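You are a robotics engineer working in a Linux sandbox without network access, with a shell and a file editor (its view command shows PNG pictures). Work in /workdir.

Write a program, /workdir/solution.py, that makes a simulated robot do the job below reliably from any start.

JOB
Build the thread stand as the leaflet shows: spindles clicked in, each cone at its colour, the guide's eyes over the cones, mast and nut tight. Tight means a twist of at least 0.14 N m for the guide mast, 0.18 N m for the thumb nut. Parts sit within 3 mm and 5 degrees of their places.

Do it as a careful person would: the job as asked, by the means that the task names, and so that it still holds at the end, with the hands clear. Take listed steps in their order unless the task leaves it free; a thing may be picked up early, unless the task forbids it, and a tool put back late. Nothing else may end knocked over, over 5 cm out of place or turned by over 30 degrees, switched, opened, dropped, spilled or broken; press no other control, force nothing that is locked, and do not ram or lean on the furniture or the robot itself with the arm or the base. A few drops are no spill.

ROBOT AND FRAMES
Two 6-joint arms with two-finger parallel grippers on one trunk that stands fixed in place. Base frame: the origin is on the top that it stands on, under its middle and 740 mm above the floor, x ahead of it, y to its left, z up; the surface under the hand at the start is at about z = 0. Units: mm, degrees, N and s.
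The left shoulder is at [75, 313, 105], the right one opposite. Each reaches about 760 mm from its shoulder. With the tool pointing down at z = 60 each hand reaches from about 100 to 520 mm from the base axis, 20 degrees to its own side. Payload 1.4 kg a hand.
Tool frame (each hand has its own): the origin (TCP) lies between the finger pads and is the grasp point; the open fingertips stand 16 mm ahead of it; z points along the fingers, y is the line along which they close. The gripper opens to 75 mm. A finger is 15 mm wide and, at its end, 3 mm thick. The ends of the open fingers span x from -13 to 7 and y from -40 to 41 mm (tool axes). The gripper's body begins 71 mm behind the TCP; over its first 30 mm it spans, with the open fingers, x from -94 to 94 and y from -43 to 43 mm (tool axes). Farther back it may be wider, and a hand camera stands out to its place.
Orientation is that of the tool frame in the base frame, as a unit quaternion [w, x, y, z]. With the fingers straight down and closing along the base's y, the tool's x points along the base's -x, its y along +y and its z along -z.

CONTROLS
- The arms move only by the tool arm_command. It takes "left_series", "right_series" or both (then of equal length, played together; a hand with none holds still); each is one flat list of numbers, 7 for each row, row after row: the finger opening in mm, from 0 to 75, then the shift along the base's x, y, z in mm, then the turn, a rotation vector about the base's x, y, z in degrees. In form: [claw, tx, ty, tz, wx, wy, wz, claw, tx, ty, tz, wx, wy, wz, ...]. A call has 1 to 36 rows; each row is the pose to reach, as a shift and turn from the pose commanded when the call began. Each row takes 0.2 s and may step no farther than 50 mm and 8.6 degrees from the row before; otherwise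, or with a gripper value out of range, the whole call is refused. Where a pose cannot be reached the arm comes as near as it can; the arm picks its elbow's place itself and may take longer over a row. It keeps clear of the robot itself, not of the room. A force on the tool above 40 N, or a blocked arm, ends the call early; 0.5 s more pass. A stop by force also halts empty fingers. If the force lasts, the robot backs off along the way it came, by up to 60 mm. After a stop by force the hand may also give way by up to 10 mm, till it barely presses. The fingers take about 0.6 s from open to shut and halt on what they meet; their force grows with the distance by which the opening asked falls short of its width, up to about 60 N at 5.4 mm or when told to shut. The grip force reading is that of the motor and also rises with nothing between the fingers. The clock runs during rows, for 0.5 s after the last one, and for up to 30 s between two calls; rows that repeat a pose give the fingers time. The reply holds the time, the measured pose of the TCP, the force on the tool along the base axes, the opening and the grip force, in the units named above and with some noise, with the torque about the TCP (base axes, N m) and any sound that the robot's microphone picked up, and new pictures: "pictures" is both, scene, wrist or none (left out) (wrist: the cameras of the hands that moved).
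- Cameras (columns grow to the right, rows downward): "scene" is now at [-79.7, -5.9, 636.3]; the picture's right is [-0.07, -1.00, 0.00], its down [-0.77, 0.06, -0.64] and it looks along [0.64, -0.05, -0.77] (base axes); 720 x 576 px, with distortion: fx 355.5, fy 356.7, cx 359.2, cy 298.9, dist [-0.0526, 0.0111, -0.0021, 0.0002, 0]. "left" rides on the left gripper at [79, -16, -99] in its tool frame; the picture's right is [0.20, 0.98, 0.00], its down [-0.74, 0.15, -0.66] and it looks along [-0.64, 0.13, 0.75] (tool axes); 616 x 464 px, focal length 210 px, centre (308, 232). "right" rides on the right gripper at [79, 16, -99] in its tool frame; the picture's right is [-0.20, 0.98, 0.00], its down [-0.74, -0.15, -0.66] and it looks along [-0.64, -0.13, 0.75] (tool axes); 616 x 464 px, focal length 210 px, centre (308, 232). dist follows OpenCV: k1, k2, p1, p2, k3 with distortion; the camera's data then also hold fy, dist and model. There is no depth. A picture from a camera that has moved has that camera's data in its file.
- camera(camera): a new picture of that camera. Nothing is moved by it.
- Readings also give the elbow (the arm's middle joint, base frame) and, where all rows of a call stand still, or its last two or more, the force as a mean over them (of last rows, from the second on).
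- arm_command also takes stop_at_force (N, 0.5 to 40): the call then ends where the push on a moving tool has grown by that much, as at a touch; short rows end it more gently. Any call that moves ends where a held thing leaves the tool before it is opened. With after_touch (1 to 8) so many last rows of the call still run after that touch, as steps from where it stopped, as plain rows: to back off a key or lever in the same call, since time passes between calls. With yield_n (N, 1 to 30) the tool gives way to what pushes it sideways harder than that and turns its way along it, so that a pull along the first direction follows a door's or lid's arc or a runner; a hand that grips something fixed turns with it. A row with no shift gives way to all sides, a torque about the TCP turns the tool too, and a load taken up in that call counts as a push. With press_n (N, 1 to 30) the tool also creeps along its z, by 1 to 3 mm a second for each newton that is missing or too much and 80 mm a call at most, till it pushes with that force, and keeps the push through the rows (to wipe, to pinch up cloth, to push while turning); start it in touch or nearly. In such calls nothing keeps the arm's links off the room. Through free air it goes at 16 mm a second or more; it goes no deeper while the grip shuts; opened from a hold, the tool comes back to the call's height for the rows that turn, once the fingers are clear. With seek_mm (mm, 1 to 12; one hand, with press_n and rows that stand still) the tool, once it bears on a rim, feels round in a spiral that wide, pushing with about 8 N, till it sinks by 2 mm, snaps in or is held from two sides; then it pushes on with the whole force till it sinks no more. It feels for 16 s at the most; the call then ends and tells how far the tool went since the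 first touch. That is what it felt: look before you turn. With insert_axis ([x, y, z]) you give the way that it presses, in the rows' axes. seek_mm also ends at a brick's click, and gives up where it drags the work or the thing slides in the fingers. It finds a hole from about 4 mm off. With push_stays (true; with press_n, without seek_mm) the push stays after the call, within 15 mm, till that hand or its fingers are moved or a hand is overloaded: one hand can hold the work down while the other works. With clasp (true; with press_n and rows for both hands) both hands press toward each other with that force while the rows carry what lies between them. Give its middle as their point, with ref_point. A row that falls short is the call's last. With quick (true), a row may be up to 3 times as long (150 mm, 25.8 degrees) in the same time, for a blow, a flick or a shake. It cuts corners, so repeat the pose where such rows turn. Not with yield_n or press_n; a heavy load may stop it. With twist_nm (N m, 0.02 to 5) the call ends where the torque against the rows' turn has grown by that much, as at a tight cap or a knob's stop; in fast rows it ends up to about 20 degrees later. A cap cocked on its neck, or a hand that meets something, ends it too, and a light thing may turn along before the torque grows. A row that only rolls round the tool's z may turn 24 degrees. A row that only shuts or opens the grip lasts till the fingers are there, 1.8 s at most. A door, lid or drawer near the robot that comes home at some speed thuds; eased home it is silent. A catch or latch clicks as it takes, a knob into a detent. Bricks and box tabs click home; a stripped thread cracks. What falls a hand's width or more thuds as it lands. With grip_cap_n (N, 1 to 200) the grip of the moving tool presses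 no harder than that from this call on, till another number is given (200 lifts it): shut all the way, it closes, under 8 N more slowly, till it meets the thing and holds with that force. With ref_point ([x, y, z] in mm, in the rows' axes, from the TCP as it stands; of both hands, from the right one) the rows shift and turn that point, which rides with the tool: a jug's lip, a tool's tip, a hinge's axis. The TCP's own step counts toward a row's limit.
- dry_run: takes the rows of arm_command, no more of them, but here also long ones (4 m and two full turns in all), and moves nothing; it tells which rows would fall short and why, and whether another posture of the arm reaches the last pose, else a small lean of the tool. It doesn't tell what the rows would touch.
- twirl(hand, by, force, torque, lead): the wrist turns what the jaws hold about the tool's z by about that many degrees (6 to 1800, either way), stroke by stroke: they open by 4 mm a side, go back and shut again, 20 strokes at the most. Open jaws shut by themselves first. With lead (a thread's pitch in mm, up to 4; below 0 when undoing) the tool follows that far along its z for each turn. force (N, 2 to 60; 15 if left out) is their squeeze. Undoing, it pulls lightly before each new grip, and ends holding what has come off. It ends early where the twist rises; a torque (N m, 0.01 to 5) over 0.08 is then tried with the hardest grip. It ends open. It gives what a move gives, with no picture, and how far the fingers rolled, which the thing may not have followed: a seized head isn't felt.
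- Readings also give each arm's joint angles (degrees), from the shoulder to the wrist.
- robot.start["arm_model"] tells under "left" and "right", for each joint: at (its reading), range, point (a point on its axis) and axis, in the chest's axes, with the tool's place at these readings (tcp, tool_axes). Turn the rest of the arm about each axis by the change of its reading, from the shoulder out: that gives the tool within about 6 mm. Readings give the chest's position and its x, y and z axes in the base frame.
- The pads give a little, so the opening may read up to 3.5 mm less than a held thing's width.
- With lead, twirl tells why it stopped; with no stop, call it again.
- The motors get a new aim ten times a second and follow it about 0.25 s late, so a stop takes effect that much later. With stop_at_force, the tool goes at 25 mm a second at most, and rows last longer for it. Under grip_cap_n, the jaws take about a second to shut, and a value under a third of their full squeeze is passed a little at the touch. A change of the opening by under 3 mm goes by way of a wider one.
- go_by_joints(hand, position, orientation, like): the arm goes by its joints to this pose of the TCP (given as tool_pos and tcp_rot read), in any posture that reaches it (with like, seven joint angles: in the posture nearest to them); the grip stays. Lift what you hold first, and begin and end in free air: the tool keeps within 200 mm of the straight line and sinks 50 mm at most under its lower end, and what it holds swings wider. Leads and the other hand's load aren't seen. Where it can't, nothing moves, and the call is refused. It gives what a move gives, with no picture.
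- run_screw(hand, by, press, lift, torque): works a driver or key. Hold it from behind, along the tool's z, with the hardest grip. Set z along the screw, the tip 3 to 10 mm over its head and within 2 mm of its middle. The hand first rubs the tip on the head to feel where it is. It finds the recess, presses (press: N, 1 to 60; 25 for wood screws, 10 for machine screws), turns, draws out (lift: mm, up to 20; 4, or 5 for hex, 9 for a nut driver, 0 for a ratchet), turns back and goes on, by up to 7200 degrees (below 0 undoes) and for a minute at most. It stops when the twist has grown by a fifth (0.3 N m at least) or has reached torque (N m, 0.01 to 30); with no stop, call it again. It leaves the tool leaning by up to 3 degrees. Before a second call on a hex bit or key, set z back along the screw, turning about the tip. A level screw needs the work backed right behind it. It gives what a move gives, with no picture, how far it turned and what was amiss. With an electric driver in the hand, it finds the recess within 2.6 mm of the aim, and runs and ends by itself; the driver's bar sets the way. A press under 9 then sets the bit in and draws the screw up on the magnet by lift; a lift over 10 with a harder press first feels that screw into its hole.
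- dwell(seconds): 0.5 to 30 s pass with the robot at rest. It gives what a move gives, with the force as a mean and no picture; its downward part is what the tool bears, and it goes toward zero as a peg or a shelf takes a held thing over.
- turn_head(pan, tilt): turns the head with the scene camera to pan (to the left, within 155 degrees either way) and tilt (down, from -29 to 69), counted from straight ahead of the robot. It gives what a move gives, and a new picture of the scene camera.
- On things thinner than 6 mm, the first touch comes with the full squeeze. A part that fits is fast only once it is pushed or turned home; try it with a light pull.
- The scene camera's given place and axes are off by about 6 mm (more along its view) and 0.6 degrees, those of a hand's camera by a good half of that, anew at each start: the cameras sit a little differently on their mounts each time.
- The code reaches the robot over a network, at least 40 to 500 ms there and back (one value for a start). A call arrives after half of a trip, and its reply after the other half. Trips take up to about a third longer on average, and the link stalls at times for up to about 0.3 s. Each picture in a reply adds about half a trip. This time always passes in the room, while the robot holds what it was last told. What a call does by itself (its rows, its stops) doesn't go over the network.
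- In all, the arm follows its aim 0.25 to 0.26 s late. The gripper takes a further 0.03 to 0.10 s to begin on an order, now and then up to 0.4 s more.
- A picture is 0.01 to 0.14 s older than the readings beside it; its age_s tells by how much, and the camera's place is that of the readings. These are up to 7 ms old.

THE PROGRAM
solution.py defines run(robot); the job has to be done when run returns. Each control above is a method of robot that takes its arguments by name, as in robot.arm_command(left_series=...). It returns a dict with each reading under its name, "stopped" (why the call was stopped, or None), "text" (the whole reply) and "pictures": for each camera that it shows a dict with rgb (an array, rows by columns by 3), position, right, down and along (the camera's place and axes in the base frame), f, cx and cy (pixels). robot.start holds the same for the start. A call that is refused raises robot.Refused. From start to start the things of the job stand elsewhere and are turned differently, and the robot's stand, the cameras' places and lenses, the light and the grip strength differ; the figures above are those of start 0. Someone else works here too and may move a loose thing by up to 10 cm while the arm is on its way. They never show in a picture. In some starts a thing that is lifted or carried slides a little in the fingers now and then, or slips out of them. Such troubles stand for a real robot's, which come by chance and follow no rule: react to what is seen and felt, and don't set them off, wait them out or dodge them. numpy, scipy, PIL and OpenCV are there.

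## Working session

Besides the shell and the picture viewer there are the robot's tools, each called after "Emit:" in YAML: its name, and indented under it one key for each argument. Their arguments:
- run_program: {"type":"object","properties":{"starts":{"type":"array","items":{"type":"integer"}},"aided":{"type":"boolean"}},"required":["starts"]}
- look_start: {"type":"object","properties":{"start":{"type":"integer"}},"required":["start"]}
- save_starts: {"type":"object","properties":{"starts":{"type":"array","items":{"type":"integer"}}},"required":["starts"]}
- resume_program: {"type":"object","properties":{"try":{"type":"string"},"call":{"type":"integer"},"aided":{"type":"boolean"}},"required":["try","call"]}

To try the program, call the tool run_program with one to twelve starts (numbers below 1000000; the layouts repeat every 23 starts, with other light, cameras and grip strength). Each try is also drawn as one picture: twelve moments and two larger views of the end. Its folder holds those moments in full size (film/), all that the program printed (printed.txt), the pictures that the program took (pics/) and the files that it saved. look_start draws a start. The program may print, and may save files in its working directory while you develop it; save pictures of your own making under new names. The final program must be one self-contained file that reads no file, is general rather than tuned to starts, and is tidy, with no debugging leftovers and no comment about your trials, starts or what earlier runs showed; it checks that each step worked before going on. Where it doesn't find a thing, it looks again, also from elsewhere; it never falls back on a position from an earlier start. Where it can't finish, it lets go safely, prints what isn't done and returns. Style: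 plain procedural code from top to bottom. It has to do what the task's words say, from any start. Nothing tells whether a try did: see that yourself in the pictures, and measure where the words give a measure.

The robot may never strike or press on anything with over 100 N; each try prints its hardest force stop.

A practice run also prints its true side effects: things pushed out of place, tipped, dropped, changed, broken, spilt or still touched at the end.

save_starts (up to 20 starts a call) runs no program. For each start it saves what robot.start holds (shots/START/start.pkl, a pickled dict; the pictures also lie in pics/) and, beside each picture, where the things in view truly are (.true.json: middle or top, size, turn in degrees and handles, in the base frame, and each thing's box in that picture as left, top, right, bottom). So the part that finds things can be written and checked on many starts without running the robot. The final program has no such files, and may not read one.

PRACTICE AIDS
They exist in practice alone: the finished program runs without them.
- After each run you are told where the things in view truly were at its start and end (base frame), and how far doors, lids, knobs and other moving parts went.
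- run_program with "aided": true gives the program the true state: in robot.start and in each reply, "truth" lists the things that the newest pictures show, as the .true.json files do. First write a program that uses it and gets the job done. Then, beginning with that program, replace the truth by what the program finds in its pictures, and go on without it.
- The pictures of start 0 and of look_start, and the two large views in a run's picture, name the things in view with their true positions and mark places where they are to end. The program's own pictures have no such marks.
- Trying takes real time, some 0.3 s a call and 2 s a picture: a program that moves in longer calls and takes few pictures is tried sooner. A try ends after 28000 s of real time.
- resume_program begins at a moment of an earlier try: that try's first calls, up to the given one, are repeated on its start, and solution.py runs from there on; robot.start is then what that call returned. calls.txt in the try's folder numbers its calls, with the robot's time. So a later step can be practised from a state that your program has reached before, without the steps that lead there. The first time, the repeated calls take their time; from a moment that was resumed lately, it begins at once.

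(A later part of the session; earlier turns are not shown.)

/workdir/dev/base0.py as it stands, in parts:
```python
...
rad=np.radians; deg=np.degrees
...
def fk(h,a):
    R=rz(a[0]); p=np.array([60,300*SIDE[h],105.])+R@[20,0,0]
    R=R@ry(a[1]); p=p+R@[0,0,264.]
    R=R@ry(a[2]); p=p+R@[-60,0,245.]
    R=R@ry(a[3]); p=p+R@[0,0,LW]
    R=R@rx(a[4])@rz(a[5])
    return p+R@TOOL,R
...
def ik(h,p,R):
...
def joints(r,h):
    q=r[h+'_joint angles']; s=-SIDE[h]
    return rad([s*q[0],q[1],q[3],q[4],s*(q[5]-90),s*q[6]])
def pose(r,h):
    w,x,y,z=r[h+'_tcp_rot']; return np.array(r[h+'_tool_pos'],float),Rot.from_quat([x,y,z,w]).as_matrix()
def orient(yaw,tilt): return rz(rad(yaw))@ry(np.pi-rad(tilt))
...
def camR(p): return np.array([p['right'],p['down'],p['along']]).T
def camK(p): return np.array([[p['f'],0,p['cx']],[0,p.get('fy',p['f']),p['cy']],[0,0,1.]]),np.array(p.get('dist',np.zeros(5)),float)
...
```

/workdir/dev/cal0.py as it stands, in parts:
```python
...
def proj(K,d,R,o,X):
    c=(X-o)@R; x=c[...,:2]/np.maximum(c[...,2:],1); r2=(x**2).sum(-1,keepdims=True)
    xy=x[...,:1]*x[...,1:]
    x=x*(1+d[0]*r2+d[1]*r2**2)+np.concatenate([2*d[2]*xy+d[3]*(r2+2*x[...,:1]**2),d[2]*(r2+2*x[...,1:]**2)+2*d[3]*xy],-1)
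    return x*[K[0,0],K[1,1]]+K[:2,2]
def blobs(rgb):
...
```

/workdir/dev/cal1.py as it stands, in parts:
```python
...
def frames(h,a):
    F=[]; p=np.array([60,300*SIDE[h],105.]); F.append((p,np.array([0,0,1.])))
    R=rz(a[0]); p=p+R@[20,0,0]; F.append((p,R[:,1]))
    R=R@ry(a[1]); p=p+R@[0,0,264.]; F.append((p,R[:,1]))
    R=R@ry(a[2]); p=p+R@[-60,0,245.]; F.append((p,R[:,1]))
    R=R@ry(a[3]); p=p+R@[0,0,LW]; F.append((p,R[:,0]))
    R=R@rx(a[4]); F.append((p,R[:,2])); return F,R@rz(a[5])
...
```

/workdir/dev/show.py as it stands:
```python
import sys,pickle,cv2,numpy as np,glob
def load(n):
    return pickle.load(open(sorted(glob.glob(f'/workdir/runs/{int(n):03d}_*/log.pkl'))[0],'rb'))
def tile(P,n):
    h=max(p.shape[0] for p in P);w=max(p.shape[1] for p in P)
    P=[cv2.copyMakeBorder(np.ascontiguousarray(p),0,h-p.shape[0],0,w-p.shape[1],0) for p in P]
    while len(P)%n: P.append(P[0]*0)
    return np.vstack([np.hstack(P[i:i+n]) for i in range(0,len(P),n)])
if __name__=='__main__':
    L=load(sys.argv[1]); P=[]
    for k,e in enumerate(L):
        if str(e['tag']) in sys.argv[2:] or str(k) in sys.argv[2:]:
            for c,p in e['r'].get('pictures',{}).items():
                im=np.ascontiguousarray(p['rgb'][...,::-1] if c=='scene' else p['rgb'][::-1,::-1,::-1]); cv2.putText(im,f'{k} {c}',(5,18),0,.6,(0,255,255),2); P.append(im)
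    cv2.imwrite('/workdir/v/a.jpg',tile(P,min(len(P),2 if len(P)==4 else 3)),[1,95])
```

```bash
cd /workdir/dev; ls -la --time-style=full-iso ../runs/007_start*/{log.pkl,film.png,pics/000_left.png}; cat > an.py <<'EOF'
exec(open('cal1.py').read().split('for v in V:')[0])
MR={'left':Rot.from_matrix([[0.2026, -0.739, -0.6425], [0.9793, 0.1524, 0.1335], [-0.0007, -0.6562, 0.7546]]).as_matrix()}
def jac(h,a):
    F,R=frames(h,a);p=fk(h,a)[0]; return np.array([np.r_[np.cross(x,p-o)/1000,x] for o,x in F]).T
for s in (4,0):
  L=pickle.load(open(f'../runs/007_start{s}/log.pkl','rb')); print(sum(e['dt'] for e in L),[round(e['dt'],1) for e in L[:34]])
h='left';a=ik(h,np.array([350,90,110.]),orient(-35,20))
for e in L:
  if e['tag']=='fric':
    r=e['r'];q=ik(h,*pose(r,h)); c=ik(h,*e['cmd'][h]); print('%.1f'%deg(c-a)[0],deg(q-a)*[1,1,-1,1,1,1],jac(h,q).T@np.r_[r[h+'_wrist_force'],r[h+'_wrist_torque']],pose(r,h)[0])
EOF
python3 an.py; python3 - <<'EOF'
import sys; sys.path.insert(0,'/workdir/dev')
from show import *
L=load(7)
P=[e['r']['pictures']['right']['rgb'][::-1,::-1,::-1][150:,80:536] for e in L if e['name']=='camera']
P+=[e['r']['pictures']['left']['rgb'][::-1,::-1,::-1][20:334,80:536] for e in L if e['tag']=='fing' and e['r'].get('pictures')][1:]
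cv2.imwrite('/workdir/v/a.jpg',(255*(tile(P,3)/255)**.7).astype(np.uint8),[1,95])
print([k for k in L[7]['r']])
EOF
```

```text
-rw-r--r-- 1 agent agent  1387115 1970-01-01 00:00:00.000000000 +0000 ../runs/007_start0/film.png
-rw-r--r-- 1 agent agent 11682568 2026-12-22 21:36:39.769191204 +0000 ../runs/007_start0/log.pkl
-rw-r--r-- 1 agent agent   440397 1970-01-01 00:00:00.000000000 +0000 ../runs/007_start0/pics/000_left.png
-rw-r--r-- 1 agent agent  1470925 1970-01-01 00:00:00.000000000 +0000 ../runs/007_start4/film.png
-rw-r--r-- 1 agent agent 11682931 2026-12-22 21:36:42.321191312 +0000 ../runs/007_start4/log.pkl
-rw-r--r-- 1 agent agent   381115 1970-01-01 00:00:00.000000000 +0000 ../runs/007_start4/pics/000_left.png
116.10230755805969 [0, 3.3, 2.4, 3.0, 2.5, 2.1, 3.3, 2.2, 2.2, 1.1, 2.4, 1.2, 2.1, 1.7, 2.9, 2.6, 2.4, 2.7, 3.0, 2.3, 2.6, 1.7, 1.2, 2.4, 3.1, 6.5, 1.7, 1.3, 1.2, 1.3, 1.2, 1.2, 2.0, 1.3]
108.00707459449768 [0, 2.7, 1.9, 2.6, 2.6, 2.2, 3.6, 2.6, 2.5, 1.3, 2.3, 2.0, 2.3, 1.1, 2.7, 3.3, 2.4, 2.5, 2.6, 3.2, 2.5, 1.4, 1.1, 1.8, 2.2, 4.5, 1.8, 1.0, 0.9, 0.9, 1.3, 1.9, 1.1, 1.0]
0.0 [ 0.28  1.28 -0.79 -1.16  0.37 -0.46] [ 0.05 -0.1  -0.26 -0.19  0.01 -0.02] [351.2  89.5  99.2]
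0.0 [ 0.23  1.17 -0.8  -0.53  0.3  -0.42] [ 0.23  0.26  0.34  0.13 -0.06  0.01] [349.   91.   99.4]
0.0 [ 0.21  1.12 -0.79 -0.58  0.24 -0.54] [ 0.33  0.11  0.16  0.06 -0.14  0.02] [349.2  90.8  99.8]
0.0 [ 0.18  1.13 -0.55 -0.35  0.23 -0.56] [ 0.37  0.12  0.17  0.06 -0.19  0.05] [349.2  90.6 100.8]
3.0 [2.65 1.58 1.8  1.57 1.92 2.11] [-0.22  0.25  0.65  0.43  0.11 -0.05] [358.5  99.5 108.8]
3.2 [2.83 2.14 2.13 2.49 2.59 2.53] [-0.51  0.34  0.84  0.53  0.22 -0.07] [356.2 100.4 106.6]
3.4 [2.97 2.25 2.24 2.74 2.72 2.88] [-0.07  0.14  0.89  0.72  0.05 -0.02] [356.2 101.3 106.4]
3.6 [3.14 2.27 2.32 2.92 2.8  3.04] [-0.27  0.39  0.84  0.51  0.12 -0.06] [356.4 102.3 106.6]
3.8 [3.46 2.46 2.41 2.99 3.19 3.41] [ 0.13  0.35  1.01  0.66 -0.09 -0.01] [357.1 103.2 105.9]
4.0 [3.57 2.72 2.7  3.33 3.44 3.61] [-0.25  0.59  1.1   0.58  0.11 -0.04] [357.1 103.4 105.6]
4.5 [3.95 3.19 3.05 3.54 3.72 3.81] [-0.15  0.56  1.16  0.71  0.03 -0.03] [358.6 104.4 104.5]
5.0 [4.59 4.04 4.   4.29 4.3  4.5 ] [ 0.09  0.33  0.84  0.56 -0.05 -0.01] [361.1 106.2 103.8]
4.5 [4.44 4.03 4.04 4.54 4.47 4.71] [-0.    0.52  0.81  0.39 -0.   -0.01] [359.7 105.6 104. ]
4.0 [4.33 3.96 4.03 4.57 4.43 4.49] [ 0.09 -0.06 -0.24 -0.18 -0.03  0.05] [359.1 105.1 104.3]
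3.5 [3.85 3.93 3.99 4.33 4.26 4.13] [ 0.17 -0.53 -0.67 -0.23 -0.02  0.06] [358.3 102.3 104.4]
3.0 [3.33 3.93 4.04 4.01 3.53 3.48] [ 0.39  0.1  -0.25 -0.29 -0.17  0.06] [358.7 100.1 104.7]
2.5 [2.89 3.73 3.07 3.28 3.17 2.95] [ 0.28 -0.38 -1.13 -0.8  -0.07  0.04] [356.4  99.1 101.5]
2.0 [2.47 3.06 2.4  2.52 2.73 2.6 ] [ 0.24 -0.21 -0.51 -0.33 -0.11  0.06] [355.7  97.6 102.5]
1.8 [2.31 3.02 2.35 2.44 2.42 2.39] [ 0.27  0.07 -0.15 -0.19 -0.09  0.03] [355.6  97.4 102.5]
1.6 [1.97 2.9  2.29 2.44 2.06 1.99] [ 0.18 -0.07 -0.71 -0.59 -0.06  0.03] [354.6  96.4 102.9]
1.4 [1.97 2.7  2.16 2.16 2.07 1.98] [ 0.2   0.09 -0.42 -0.42 -0.09  0.  ] [355.1  96.  103.6]
0.0 [0.54 0.81 0.27 0.72 1.11 0.86] [ 0.12 -0.23 -0.92 -0.69 -0.03  0.04] [349.   91.7 106.1]
0.0 [0.6  0.9  0.38 0.52 1.03 0.71] [-0.21 -0.52 -1.01 -0.57  0.1   0.  ] [350.4  91.3 106.3]
0.0 [0.59 0.88 0.34 0.5  1.02 0.7 ] [ 0.26 -0.2  -0.81 -0.59 -0.16  0.07] [350.3  91.3 106.2]
2.0 [1.59 0.98 0.48 0.91 1.28 1.3 ] [-0.19  0.3   0.77  0.52  0.07 -0.06] [352.8  96.8 106.1]
2.5 [2.07 1.47 1.32 1.57 1.67 1.94] [-0.11  0.34  0.9   0.59  0.06 -0.06] [355.   98.2 107. ]
3.0 [2.67 2.16 1.92 2.14 2.17 2.55] [ 0.07  0.51  1.18  0.73 -0.04 -0.03] [356.8 100.3 105.6]
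3.0 [2.68 2.25 2.08 2.44 2.25 2.66] [-0.13  0.38  0.74  0.42  0.05 -0.03] [356.3 100.5 105.7]
0.0 [0.21 0.94 0.48 0.61 0.43 0.42] [ 0.5   0.1  -0.45 -0.47 -0.24  0.05] [349.9  90.5 106.5]
3.0 [2.95 2.14 2.08 2.14 2.41 2.57] [ 0.05  0.5   1.2   0.76 -0.04 -0.  ] [358.  100.8 106.5]
0.0 [ 0.32  0.6  -0.1   0.41  0.32  0.3 ] [-0.13  0.34  0.28  0.05  0.06 -0.05] [349.   92.3 105.7]
-3.0 [-2.8  -1.97 -2.19 -1.97 -2.23 -2.27] [-0.28 -0.26 -0.79 -0.56  0.12 -0.03] [341.1  80.8 111.9]
0.0 [ 0.13 -0.54 -0.81 -0.52 -0.11 -0.12] [ 0.12 -0.3  -0.5  -0.26 -0.06  0.05] [349.4  91.7 109.4]
3.0 [2.56 1.8  1.81 2.26 2.05 2.12] [-0.02 -0.    0.48  0.43 -0.01  0.  ] [355.6 100.3 107.1]
0.0 [0.21 0.69 0.26 0.67 0.31 0.34] [ 0.22  0.02 -0.49 -0.43 -0.11  0.05] [349.1  91.5 106.8]
-3.0 [-2.67 -2.04 -2.29 -2.01 -2.19 -2.15] [-0.25 -0.4  -0.6  -0.28  0.14 -0.04] [341.3  81.6 111.8]
0.0 [-0.07 -0.43 -0.3  -0.41 -0.37 -0.12] [ 0.08 -0.07 -0.06 -0.01 -0.02 -0.03] [350.6  90.2 111.3]
['stopped', 'text', 'taken', 'pictures']
```

View /workdir/v/a.jpg

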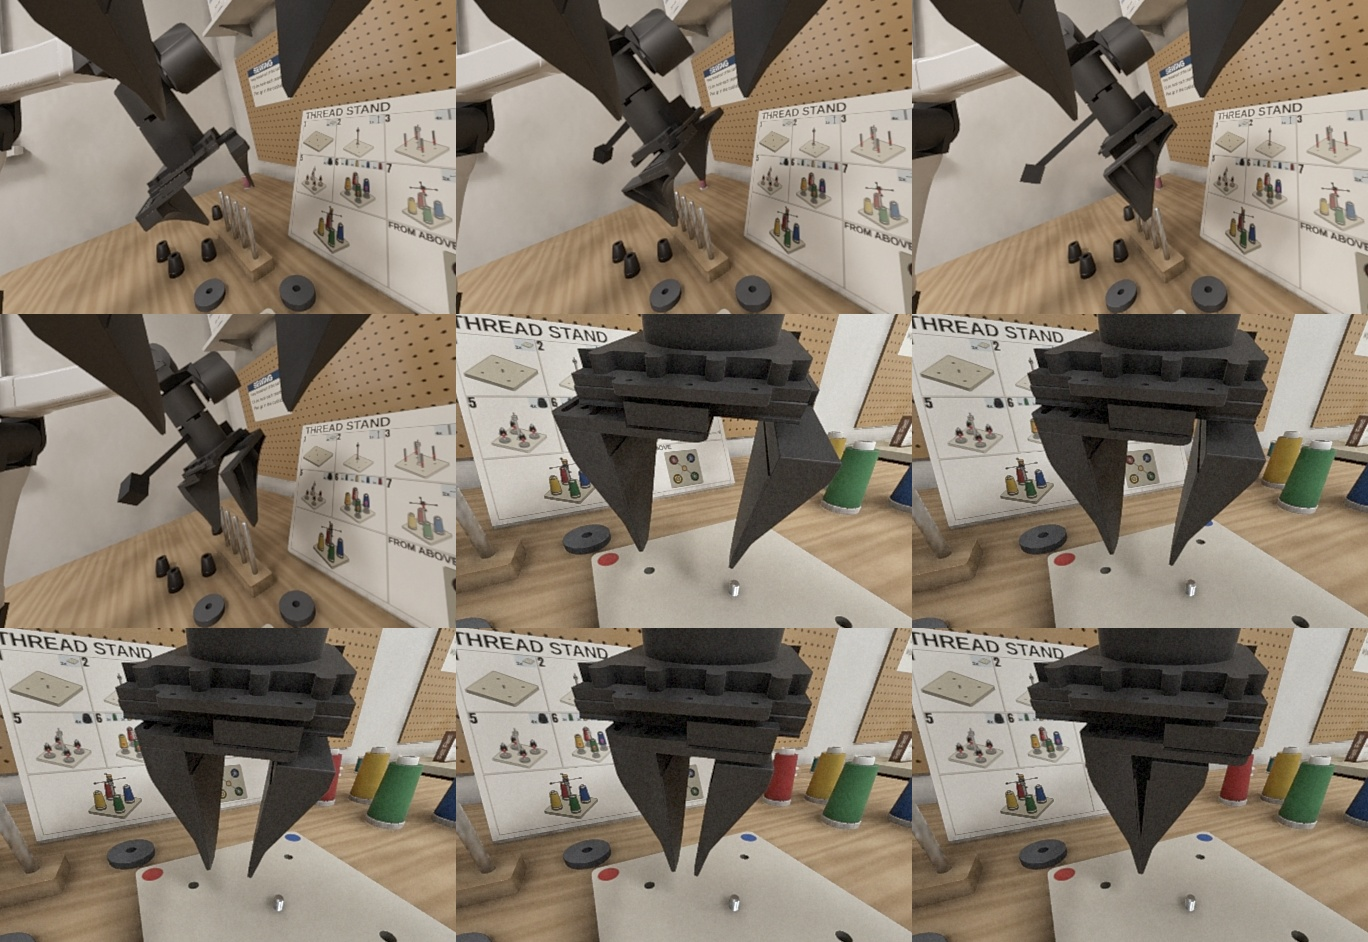

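```bash
cd /workdir/dev; cat > an2.py <<'EOF'
exec(open('an.py').read().split('for s in')[0])
L=pickle.load(open(f'../runs/007_start0/log.pkl','rb'))
h='right'
for e in L[5:30]:
  r=e['r']
  if 'clock' in r: print(r['clock'],r[h+'_tool_pos'],r[h+'_joint angles'],r[h+'_elbow'])
  else: print('   cam',r['pictures']['right']['position'])
h='left'
for e in L[21:36]:
  r=e['r'];print(r['clock'],fk(h,joints(r,h))[0]-r[h+'_tool_pos'])
EOF
python3 an2.py
```

```text
11.6 [364.9, -61.9, 323.4] [25.6, -0.4, 0.0, 74.0, 56.8, 53.8, -25.4] [76.9, -292.0, 368.9]
15.1 [364.9, -61.5, 324.2] [25.6, -0.3, 0.0, 73.9, 56.7, 53.5, -25.7] [76.9, -292.0, 368.9]
   cam [ 305.3 -173.   308.7]
17.9 [365.1, -61.5, 324.4] [25.6, -0.3, 0.0, 73.9, 56.6, 53.5, -25.7] [76.9, -292.0, 368.9]
   cam [ 305.4 -173.1  308.9]
20.7 [365.3, -61.6, 324.7] [25.5, -0.3, 0.0, 73.8, 56.6, 53.5, -25.7] [76.9, -292.0, 368.9]
   cam [ 305.6 -173.1  309.1]
23.6 [365.3, -61.3, 324.8] [25.5, -0.3, 0.0, 73.8, 56.6, 53.5, -25.8] [76.9, -292.0, 368.9]
   cam [ 305.9 -172.9  309.3]
26.8 [365.5, -61.4, 325.1] [25.5, -0.3, 0.0, 73.7, 56.6, 53.4, -25.8] [76.9, -292.0, 368.9]
28.0 [365.6, -61.4, 325.2] [25.5, -0.3, 0.0, 73.7, 56.6, 53.4, -25.8] [76.9, -292.0, 368.9]
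29.7 [365.6, -61.4, 325.3] [25.5, -0.3, 0.0, 73.7, 56.6, 53.4, -25.8] [76.9, -292.0, 368.9]
31.4 [365.7, -61.8, 325.3] [25.5, -0.3, 0.0, 73.7, 56.6, 53.4, -25.8] [76.9, -292.0, 368.9]
33.0 [365.8, -61.8, 325.4] [25.5, -0.3, 0.0, 73.7, 56.6, 53.4, -25.8] [76.9, -292.0, 368.9]
34.5 [365.9, -61.8, 325.5] [25.5, -0.3, 0.0, 73.6, 56.6, 53.4, -25.8] [76.9, -292.0, 368.9]
36.0 [365.9, -61.8, 325.6] [25.4, -0.3, 0.0, 73.6, 56.6, 53.4, -25.8] [76.9, -292.0, 368.9]
37.5 [366.0, -61.9, 325.7] [25.4, -0.3, 0.0, 73.6, 56.6, 53.4, -25.8] [76.9, -292.0, 368.9]
38.6 [366.0, -61.9, 325.7] [25.4, -0.3, 0.0, 73.6, 56.6, 53.4, -25.8] [76.9, -292.0, 368.9]
39.9 [366.1, -61.9, 325.8] [25.4, -0.3, 0.0, 73.6, 56.6, 53.4, -25.8] [76.9, -292.0, 368.9]
42.8 [366.4, -61.8, 326.2] [25.4, -0.2, 0.0, 73.6, 56.6, 53.4, -25.8] [76.9, -292.0, 368.9]
48.6 [366.6, -61.8, 326.4] [25.4, -0.2, 0.0, 73.5, 56.5, 53.4, -25.8] [76.9, -292.0, 368.9]
49.7 [366.6, -61.8, 326.5] [25.4, -0.2, 0.0, 73.5, 56.5, 53.4, -25.8] [76.9, -292.0, 368.9]
50.8 [366.7, -61.8, 326.5] [25.4, -0.2, 0.0, 73.5, 56.5, 53.4, -25.8] [76.9, -292.0, 368.9]
51.9 [366.7, -61.8, 326.6] [25.4, -0.2, 0.0, 73.5, 56.5, 53.4, -25.8] [76.9, -292.0, 368.9]
52.9 [366.7, -61.8, 326.6] [25.4, -0.2, 0.0, 73.5, 56.5, 53.4, -25.8] [76.9, -292.0, 368.9]
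37.5 [0.26 0.19 0.32]
38.6 [ 0.19 -0.21  0.46]
39.9 [ 0.04  0.08 -0.18]
42.8 [0.22 0.   0.51]
48.6 [ 0.6  -0.07  0.01]
49.7 [-0.19 -0.26 -0.18]
50.8 [0.19 0.32 0.07]
51.9 [ 0.41 -0.4   0.43]
52.9 [ 0.13 -0.02 -0.46]
54.2 [ 0.16  0.15 -0.32]
55.3 [ 0.16 -0.25  0.  ]
56.3 [-0.16 -0.39  0.14]
57.4 [0.15 0.03 0.09]
58.5 [0.19 0.08 0.4 ]
59.6 [ 0.36 -0.06  0.11]
```

```bash
cd /workdir
cd dev; cat > fg.py <<'EOF'
from cal0 import *
from show import *
np.set_printoptions(suppress=True,linewidth=170,precision=1)
MR=Rot.from_matrix([[0.2026, -0.739, -0.6425], [0.9793, 0.1524, 0.1335], [-0.0007, -0.6562, 0.7546]]).as_matrix()
R=MR@Rot.from_rotvec(rad([-.57,-.09,-.11])).as_matrix(); o=np.array([78.4,-16.1,-99.5])+[-1.1,2.2,-1.8]
K=np.array([[210.3,0,307.5],[0,210.3,231.5],[0,0,1]]);d=np.zeros(5)
def tri(s,obs):
    f=lambda X:np.concatenate([proj(K,d,R,o,np.array([X[0],s*(X[1]+g/2),X[2]]))-[615-u,463-v] for g,u,v in obs])
    r=least_squares(f,[0,5,-20]); print(s,r.x,abs(r.fun).max().round(1))
tri(-1,[(75,372,277),(56,357,274),(12,321,267)]);tri(1,[(75,252,256),(56,266,258),(12,297,264)])
tri(-1,[(75,495,175),(56,464,169),(12,397,160)]);tri(-1,[(75,423,168),(56,402,163),(12,348,155)]);tri(1,[(75,155,116),(56,177,118),(12,217,120)])
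L=load(7)
OFF={'left':rad([-1.11,-1.3,1.09,0.5,-4.1,1.77]),'right':rad([-0.55,1.1,-.7,1.45,-2.68,0.08])}
Mi=np.diag([1,-1,1.]); MRr=Mi@MR@np.diag([-1,1,1.])@Rot.from_rotvec(rad([.33,-.34,-.31])).as_matrix(); orr=np.array([78.4,16.1,-99.5])+[-5.6,-.4,6.9]
P=[]
for k in (7,9,11,13):
    r=L[k-1]['r']; pl,Rl=fk('left',ik('left',*pose(r,'left'))+OFF['left']); pr,Rr=fk('right',ik('right',*pose(r,'right'))+OFF['right'])
    oc=Rl.T@(pr+Rr@orr-pl); Rc=Rl.T@Rr@MRr; print(oc)
    u,v=np.meshgrid(np.arange(-110,110,.33),np.arange(-150,30,.33))
    X=np.stack([u,0*u-38,v],-1) if k!=7 else np.stack([0*u-44,u,v],-1)
    m=proj(K,d,Rc,oc,X).astype(np.float32); im=cv2.remap(L[k]['r']['pictures']['right']['rgb'][...,::-1].copy(),m,None,cv2.INTER_CUBIC); im=(255*(im/255)**.55).astype(np.uint8)
    for a in range(-100,101,20):
        for b in range(-140,21,20): cv2.circle(im,(int((a+110)/.33),int((b+150)/.33)),3 if a==0 or b==0 else 1,(0,0,255),-1)
    P.append(im)
cv2.imwrite('../v/a.jpg',tile([P[0],P[2]],2))
EOF
python3 fg.py
```

```text
-1 [ 6.5  2.1 12.2] 0.5
1 [ 3.7  2.2 17.3] 0.4
-1 [  5.   25.  -62.2] 2.4
-1 [ -9.6   8.1 -54.1] 2.5
1 [-13.9  41.  -62.8] 2.4
[-310.2   53.8 -102.8]
[-259.7 -173.  -100.1]
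[ -63.4 -304.9 -103.5]
[ 169.5 -259.4 -116.7]
```

View /workdir/v/a.jpg

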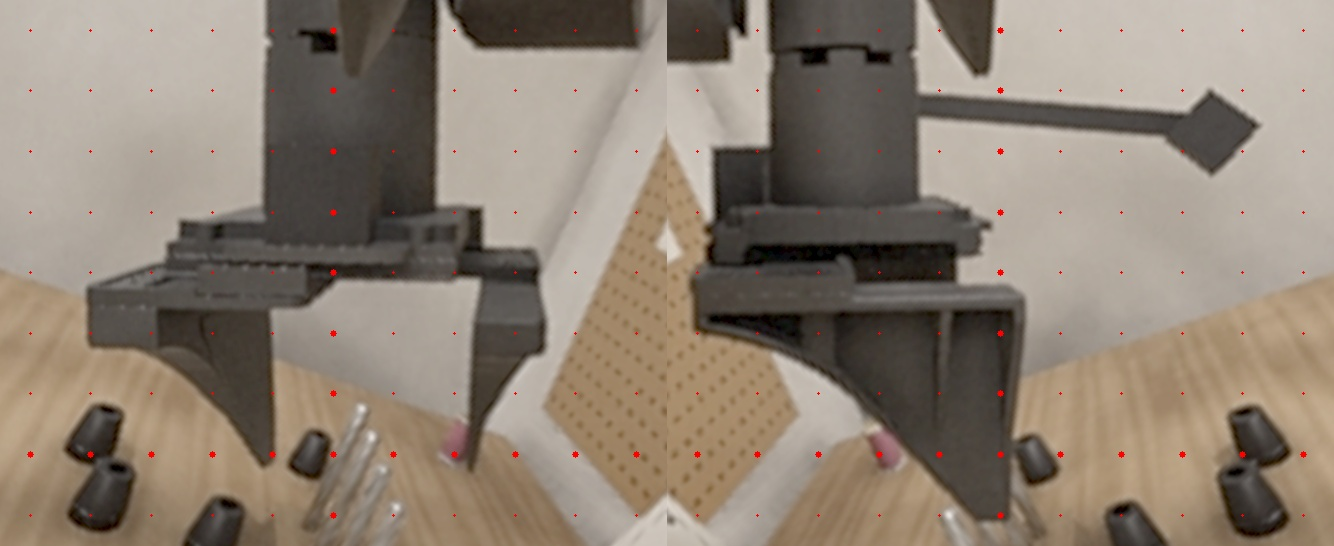

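```bash
cd /workdir/dev
cat > col.py <<'EOF'
from cal0 import *
from show import *
import json
np.set_printoptions(suppress=True,linewidth=200,precision=2)
def feat(rgb):
    l=np.log(cv2.GaussianBlur(rgb.astype(np.float32),(0,0),.7)+12)
    return np.dstack([l.mean(-1),l[...,0]-l[...,1],l[...,1]-l[...,2]])
D={};P=[]
for i in list(range(24))+[27,29]:
  d=pickle.load(open(f'../shots/{i}/start.pkl','rb'))
  for c,p in d['pictures'].items():
    F=feat(p['rgb']); m=(F[...,1]>.03)&(F[...,1]<.5)&(F[...,2]>.2)&(F[...,2]<.7); m[:250 if c=='scene' else 0]=0
    if c!='scene': m[250:]=0
    w=np.median(F[m],0); D.setdefault('wood'+c,[]).append(w); D.setdefault('woodsd'+c,[]).append(F[m].std(0)); F=F-w
    if c=='scene':
      for t in json.load(open(f'../shots/{i}/pics/000_scene.true.json'))['things']:
        X=np.array(t['centre'])+([-15,0,5] if 'felt' in t['name'] else 0); u,v=proj(*camK(p),camR(p),p['position'],X).round().astype(int)
        if 0<=u<720: D.setdefault(t['name'],[]).append(F[v,u])
      for n,b in blobs(p['rgb']):
        if n<4 and b[1]>250: D.setdefault(f'dot{n}',[]).append(F[int(b[1]+.5),int(b[0]+.5)])
        if n==3 and b[1]>250: D.setdefault(f'plate',[]).append(F[int(b[1]-20),int(b[0]+30)])
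      if i in(0,9,18,22):
        P+=[p['rgb'][170:440,100:,::-1],np.clip(F[170:440,100:,::-1]*[330,330,0]+128,0,255).astype(np.uint8)]
for k,v in D.items(): print(k.ljust(22),len(v),np.percentile(v,[50,15,85],axis=0).round(2).tolist())
cv2.imwrite('../v/a.jpg',tile(P,2),[1,95])
EOF
python3 col.py
```

```text
woodscene              26 [[5.0, 0.16, 0.31], [4.9, 0.14, 0.28], [5.09, 0.19, 0.33]]
woodsdscene            26 [[0.23, 0.03, 0.04], [0.2, 0.03, 0.03], [0.25, 0.04, 0.04]]
felt pad               102 [[-0.67, -0.16, -0.29], [-0.93, -0.19, -0.31], [-0.44, -0.13, -0.25]]
cone adapter           99 [[-1.34, -0.11, -0.25], [-1.6, -0.14, -0.28], [-0.95, -0.07, -0.21]]
red overlock cone      26 [[-0.94, 0.91, -0.21], [-1.18, 0.88, -0.23], [-0.8, 0.94, -0.19]]
blue overlock cone     26 [[-0.72, -0.54, -0.8], [-0.93, -0.57, -0.82], [-0.61, -0.15, -0.29]]
yellow overlock cone   26 [[-0.46, 0.02, 0.63], [-1.19, -0.13, -0.24], [-0.21, 0.06, 0.67]]
green overlock cone    26 [[-0.76, -0.74, 0.21], [-0.9, -0.75, 0.19], [-0.67, -0.71, 0.22]]
thread guide           26 [[-1.33, -0.13, -0.3], [-1.44, -0.15, -0.31], [-1.24, -0.08, -0.24]]
spindle                83 [[-0.62, 0.04, 0.01], [-0.79, 0.0, -0.05], [-0.5, 0.06, 0.05]]
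dot1                   19 [[-0.74, -0.65, -0.89], [-0.82, -0.72, -0.92], [-0.58, -0.61, -0.87]]
dot2                   26 [[-0.55, -0.86, 0.25], [-0.58, -0.88, 0.25], [-0.52, -0.83, 0.27]]
dot3                   26 [[-0.02, -0.04, 0.68], [-0.08, -0.05, 0.65], [0.04, -0.02, 0.7]]
plate                  26 [[0.29, -0.14, -0.21], [0.21, -0.15, -0.23], [0.32, -0.12, -0.2]]
woodright              26 [[4.9, 0.18, 0.33], [4.78, 0.15, 0.29], [5.01, 0.21, 0.37]]
woodsdright            26 [[0.22, 0.03, 0.04], [0.2, 0.03, 0.03], [0.26, 0.03, 0.05]]
woodleft               26 [[4.86, 0.17, 0.32], [4.69, 0.14, 0.28], [4.98, 0.2, 0.36]]
woodsdleft             26 [[0.22, 0.02, 0.03], [0.18, 0.02, 0.02], [0.25, 0.03, 0.03]]
dot0                   10 [[-0.97, 1.13, -0.11], [-1.01, 1.07, -0.12], [-0.95, 1.15, -0.09]]
guide mast             2 [[-0.48, 0.03, 0.01], [-0.49, 0.01, 0.01], [-0.47, 0.05, 0.02]]
```

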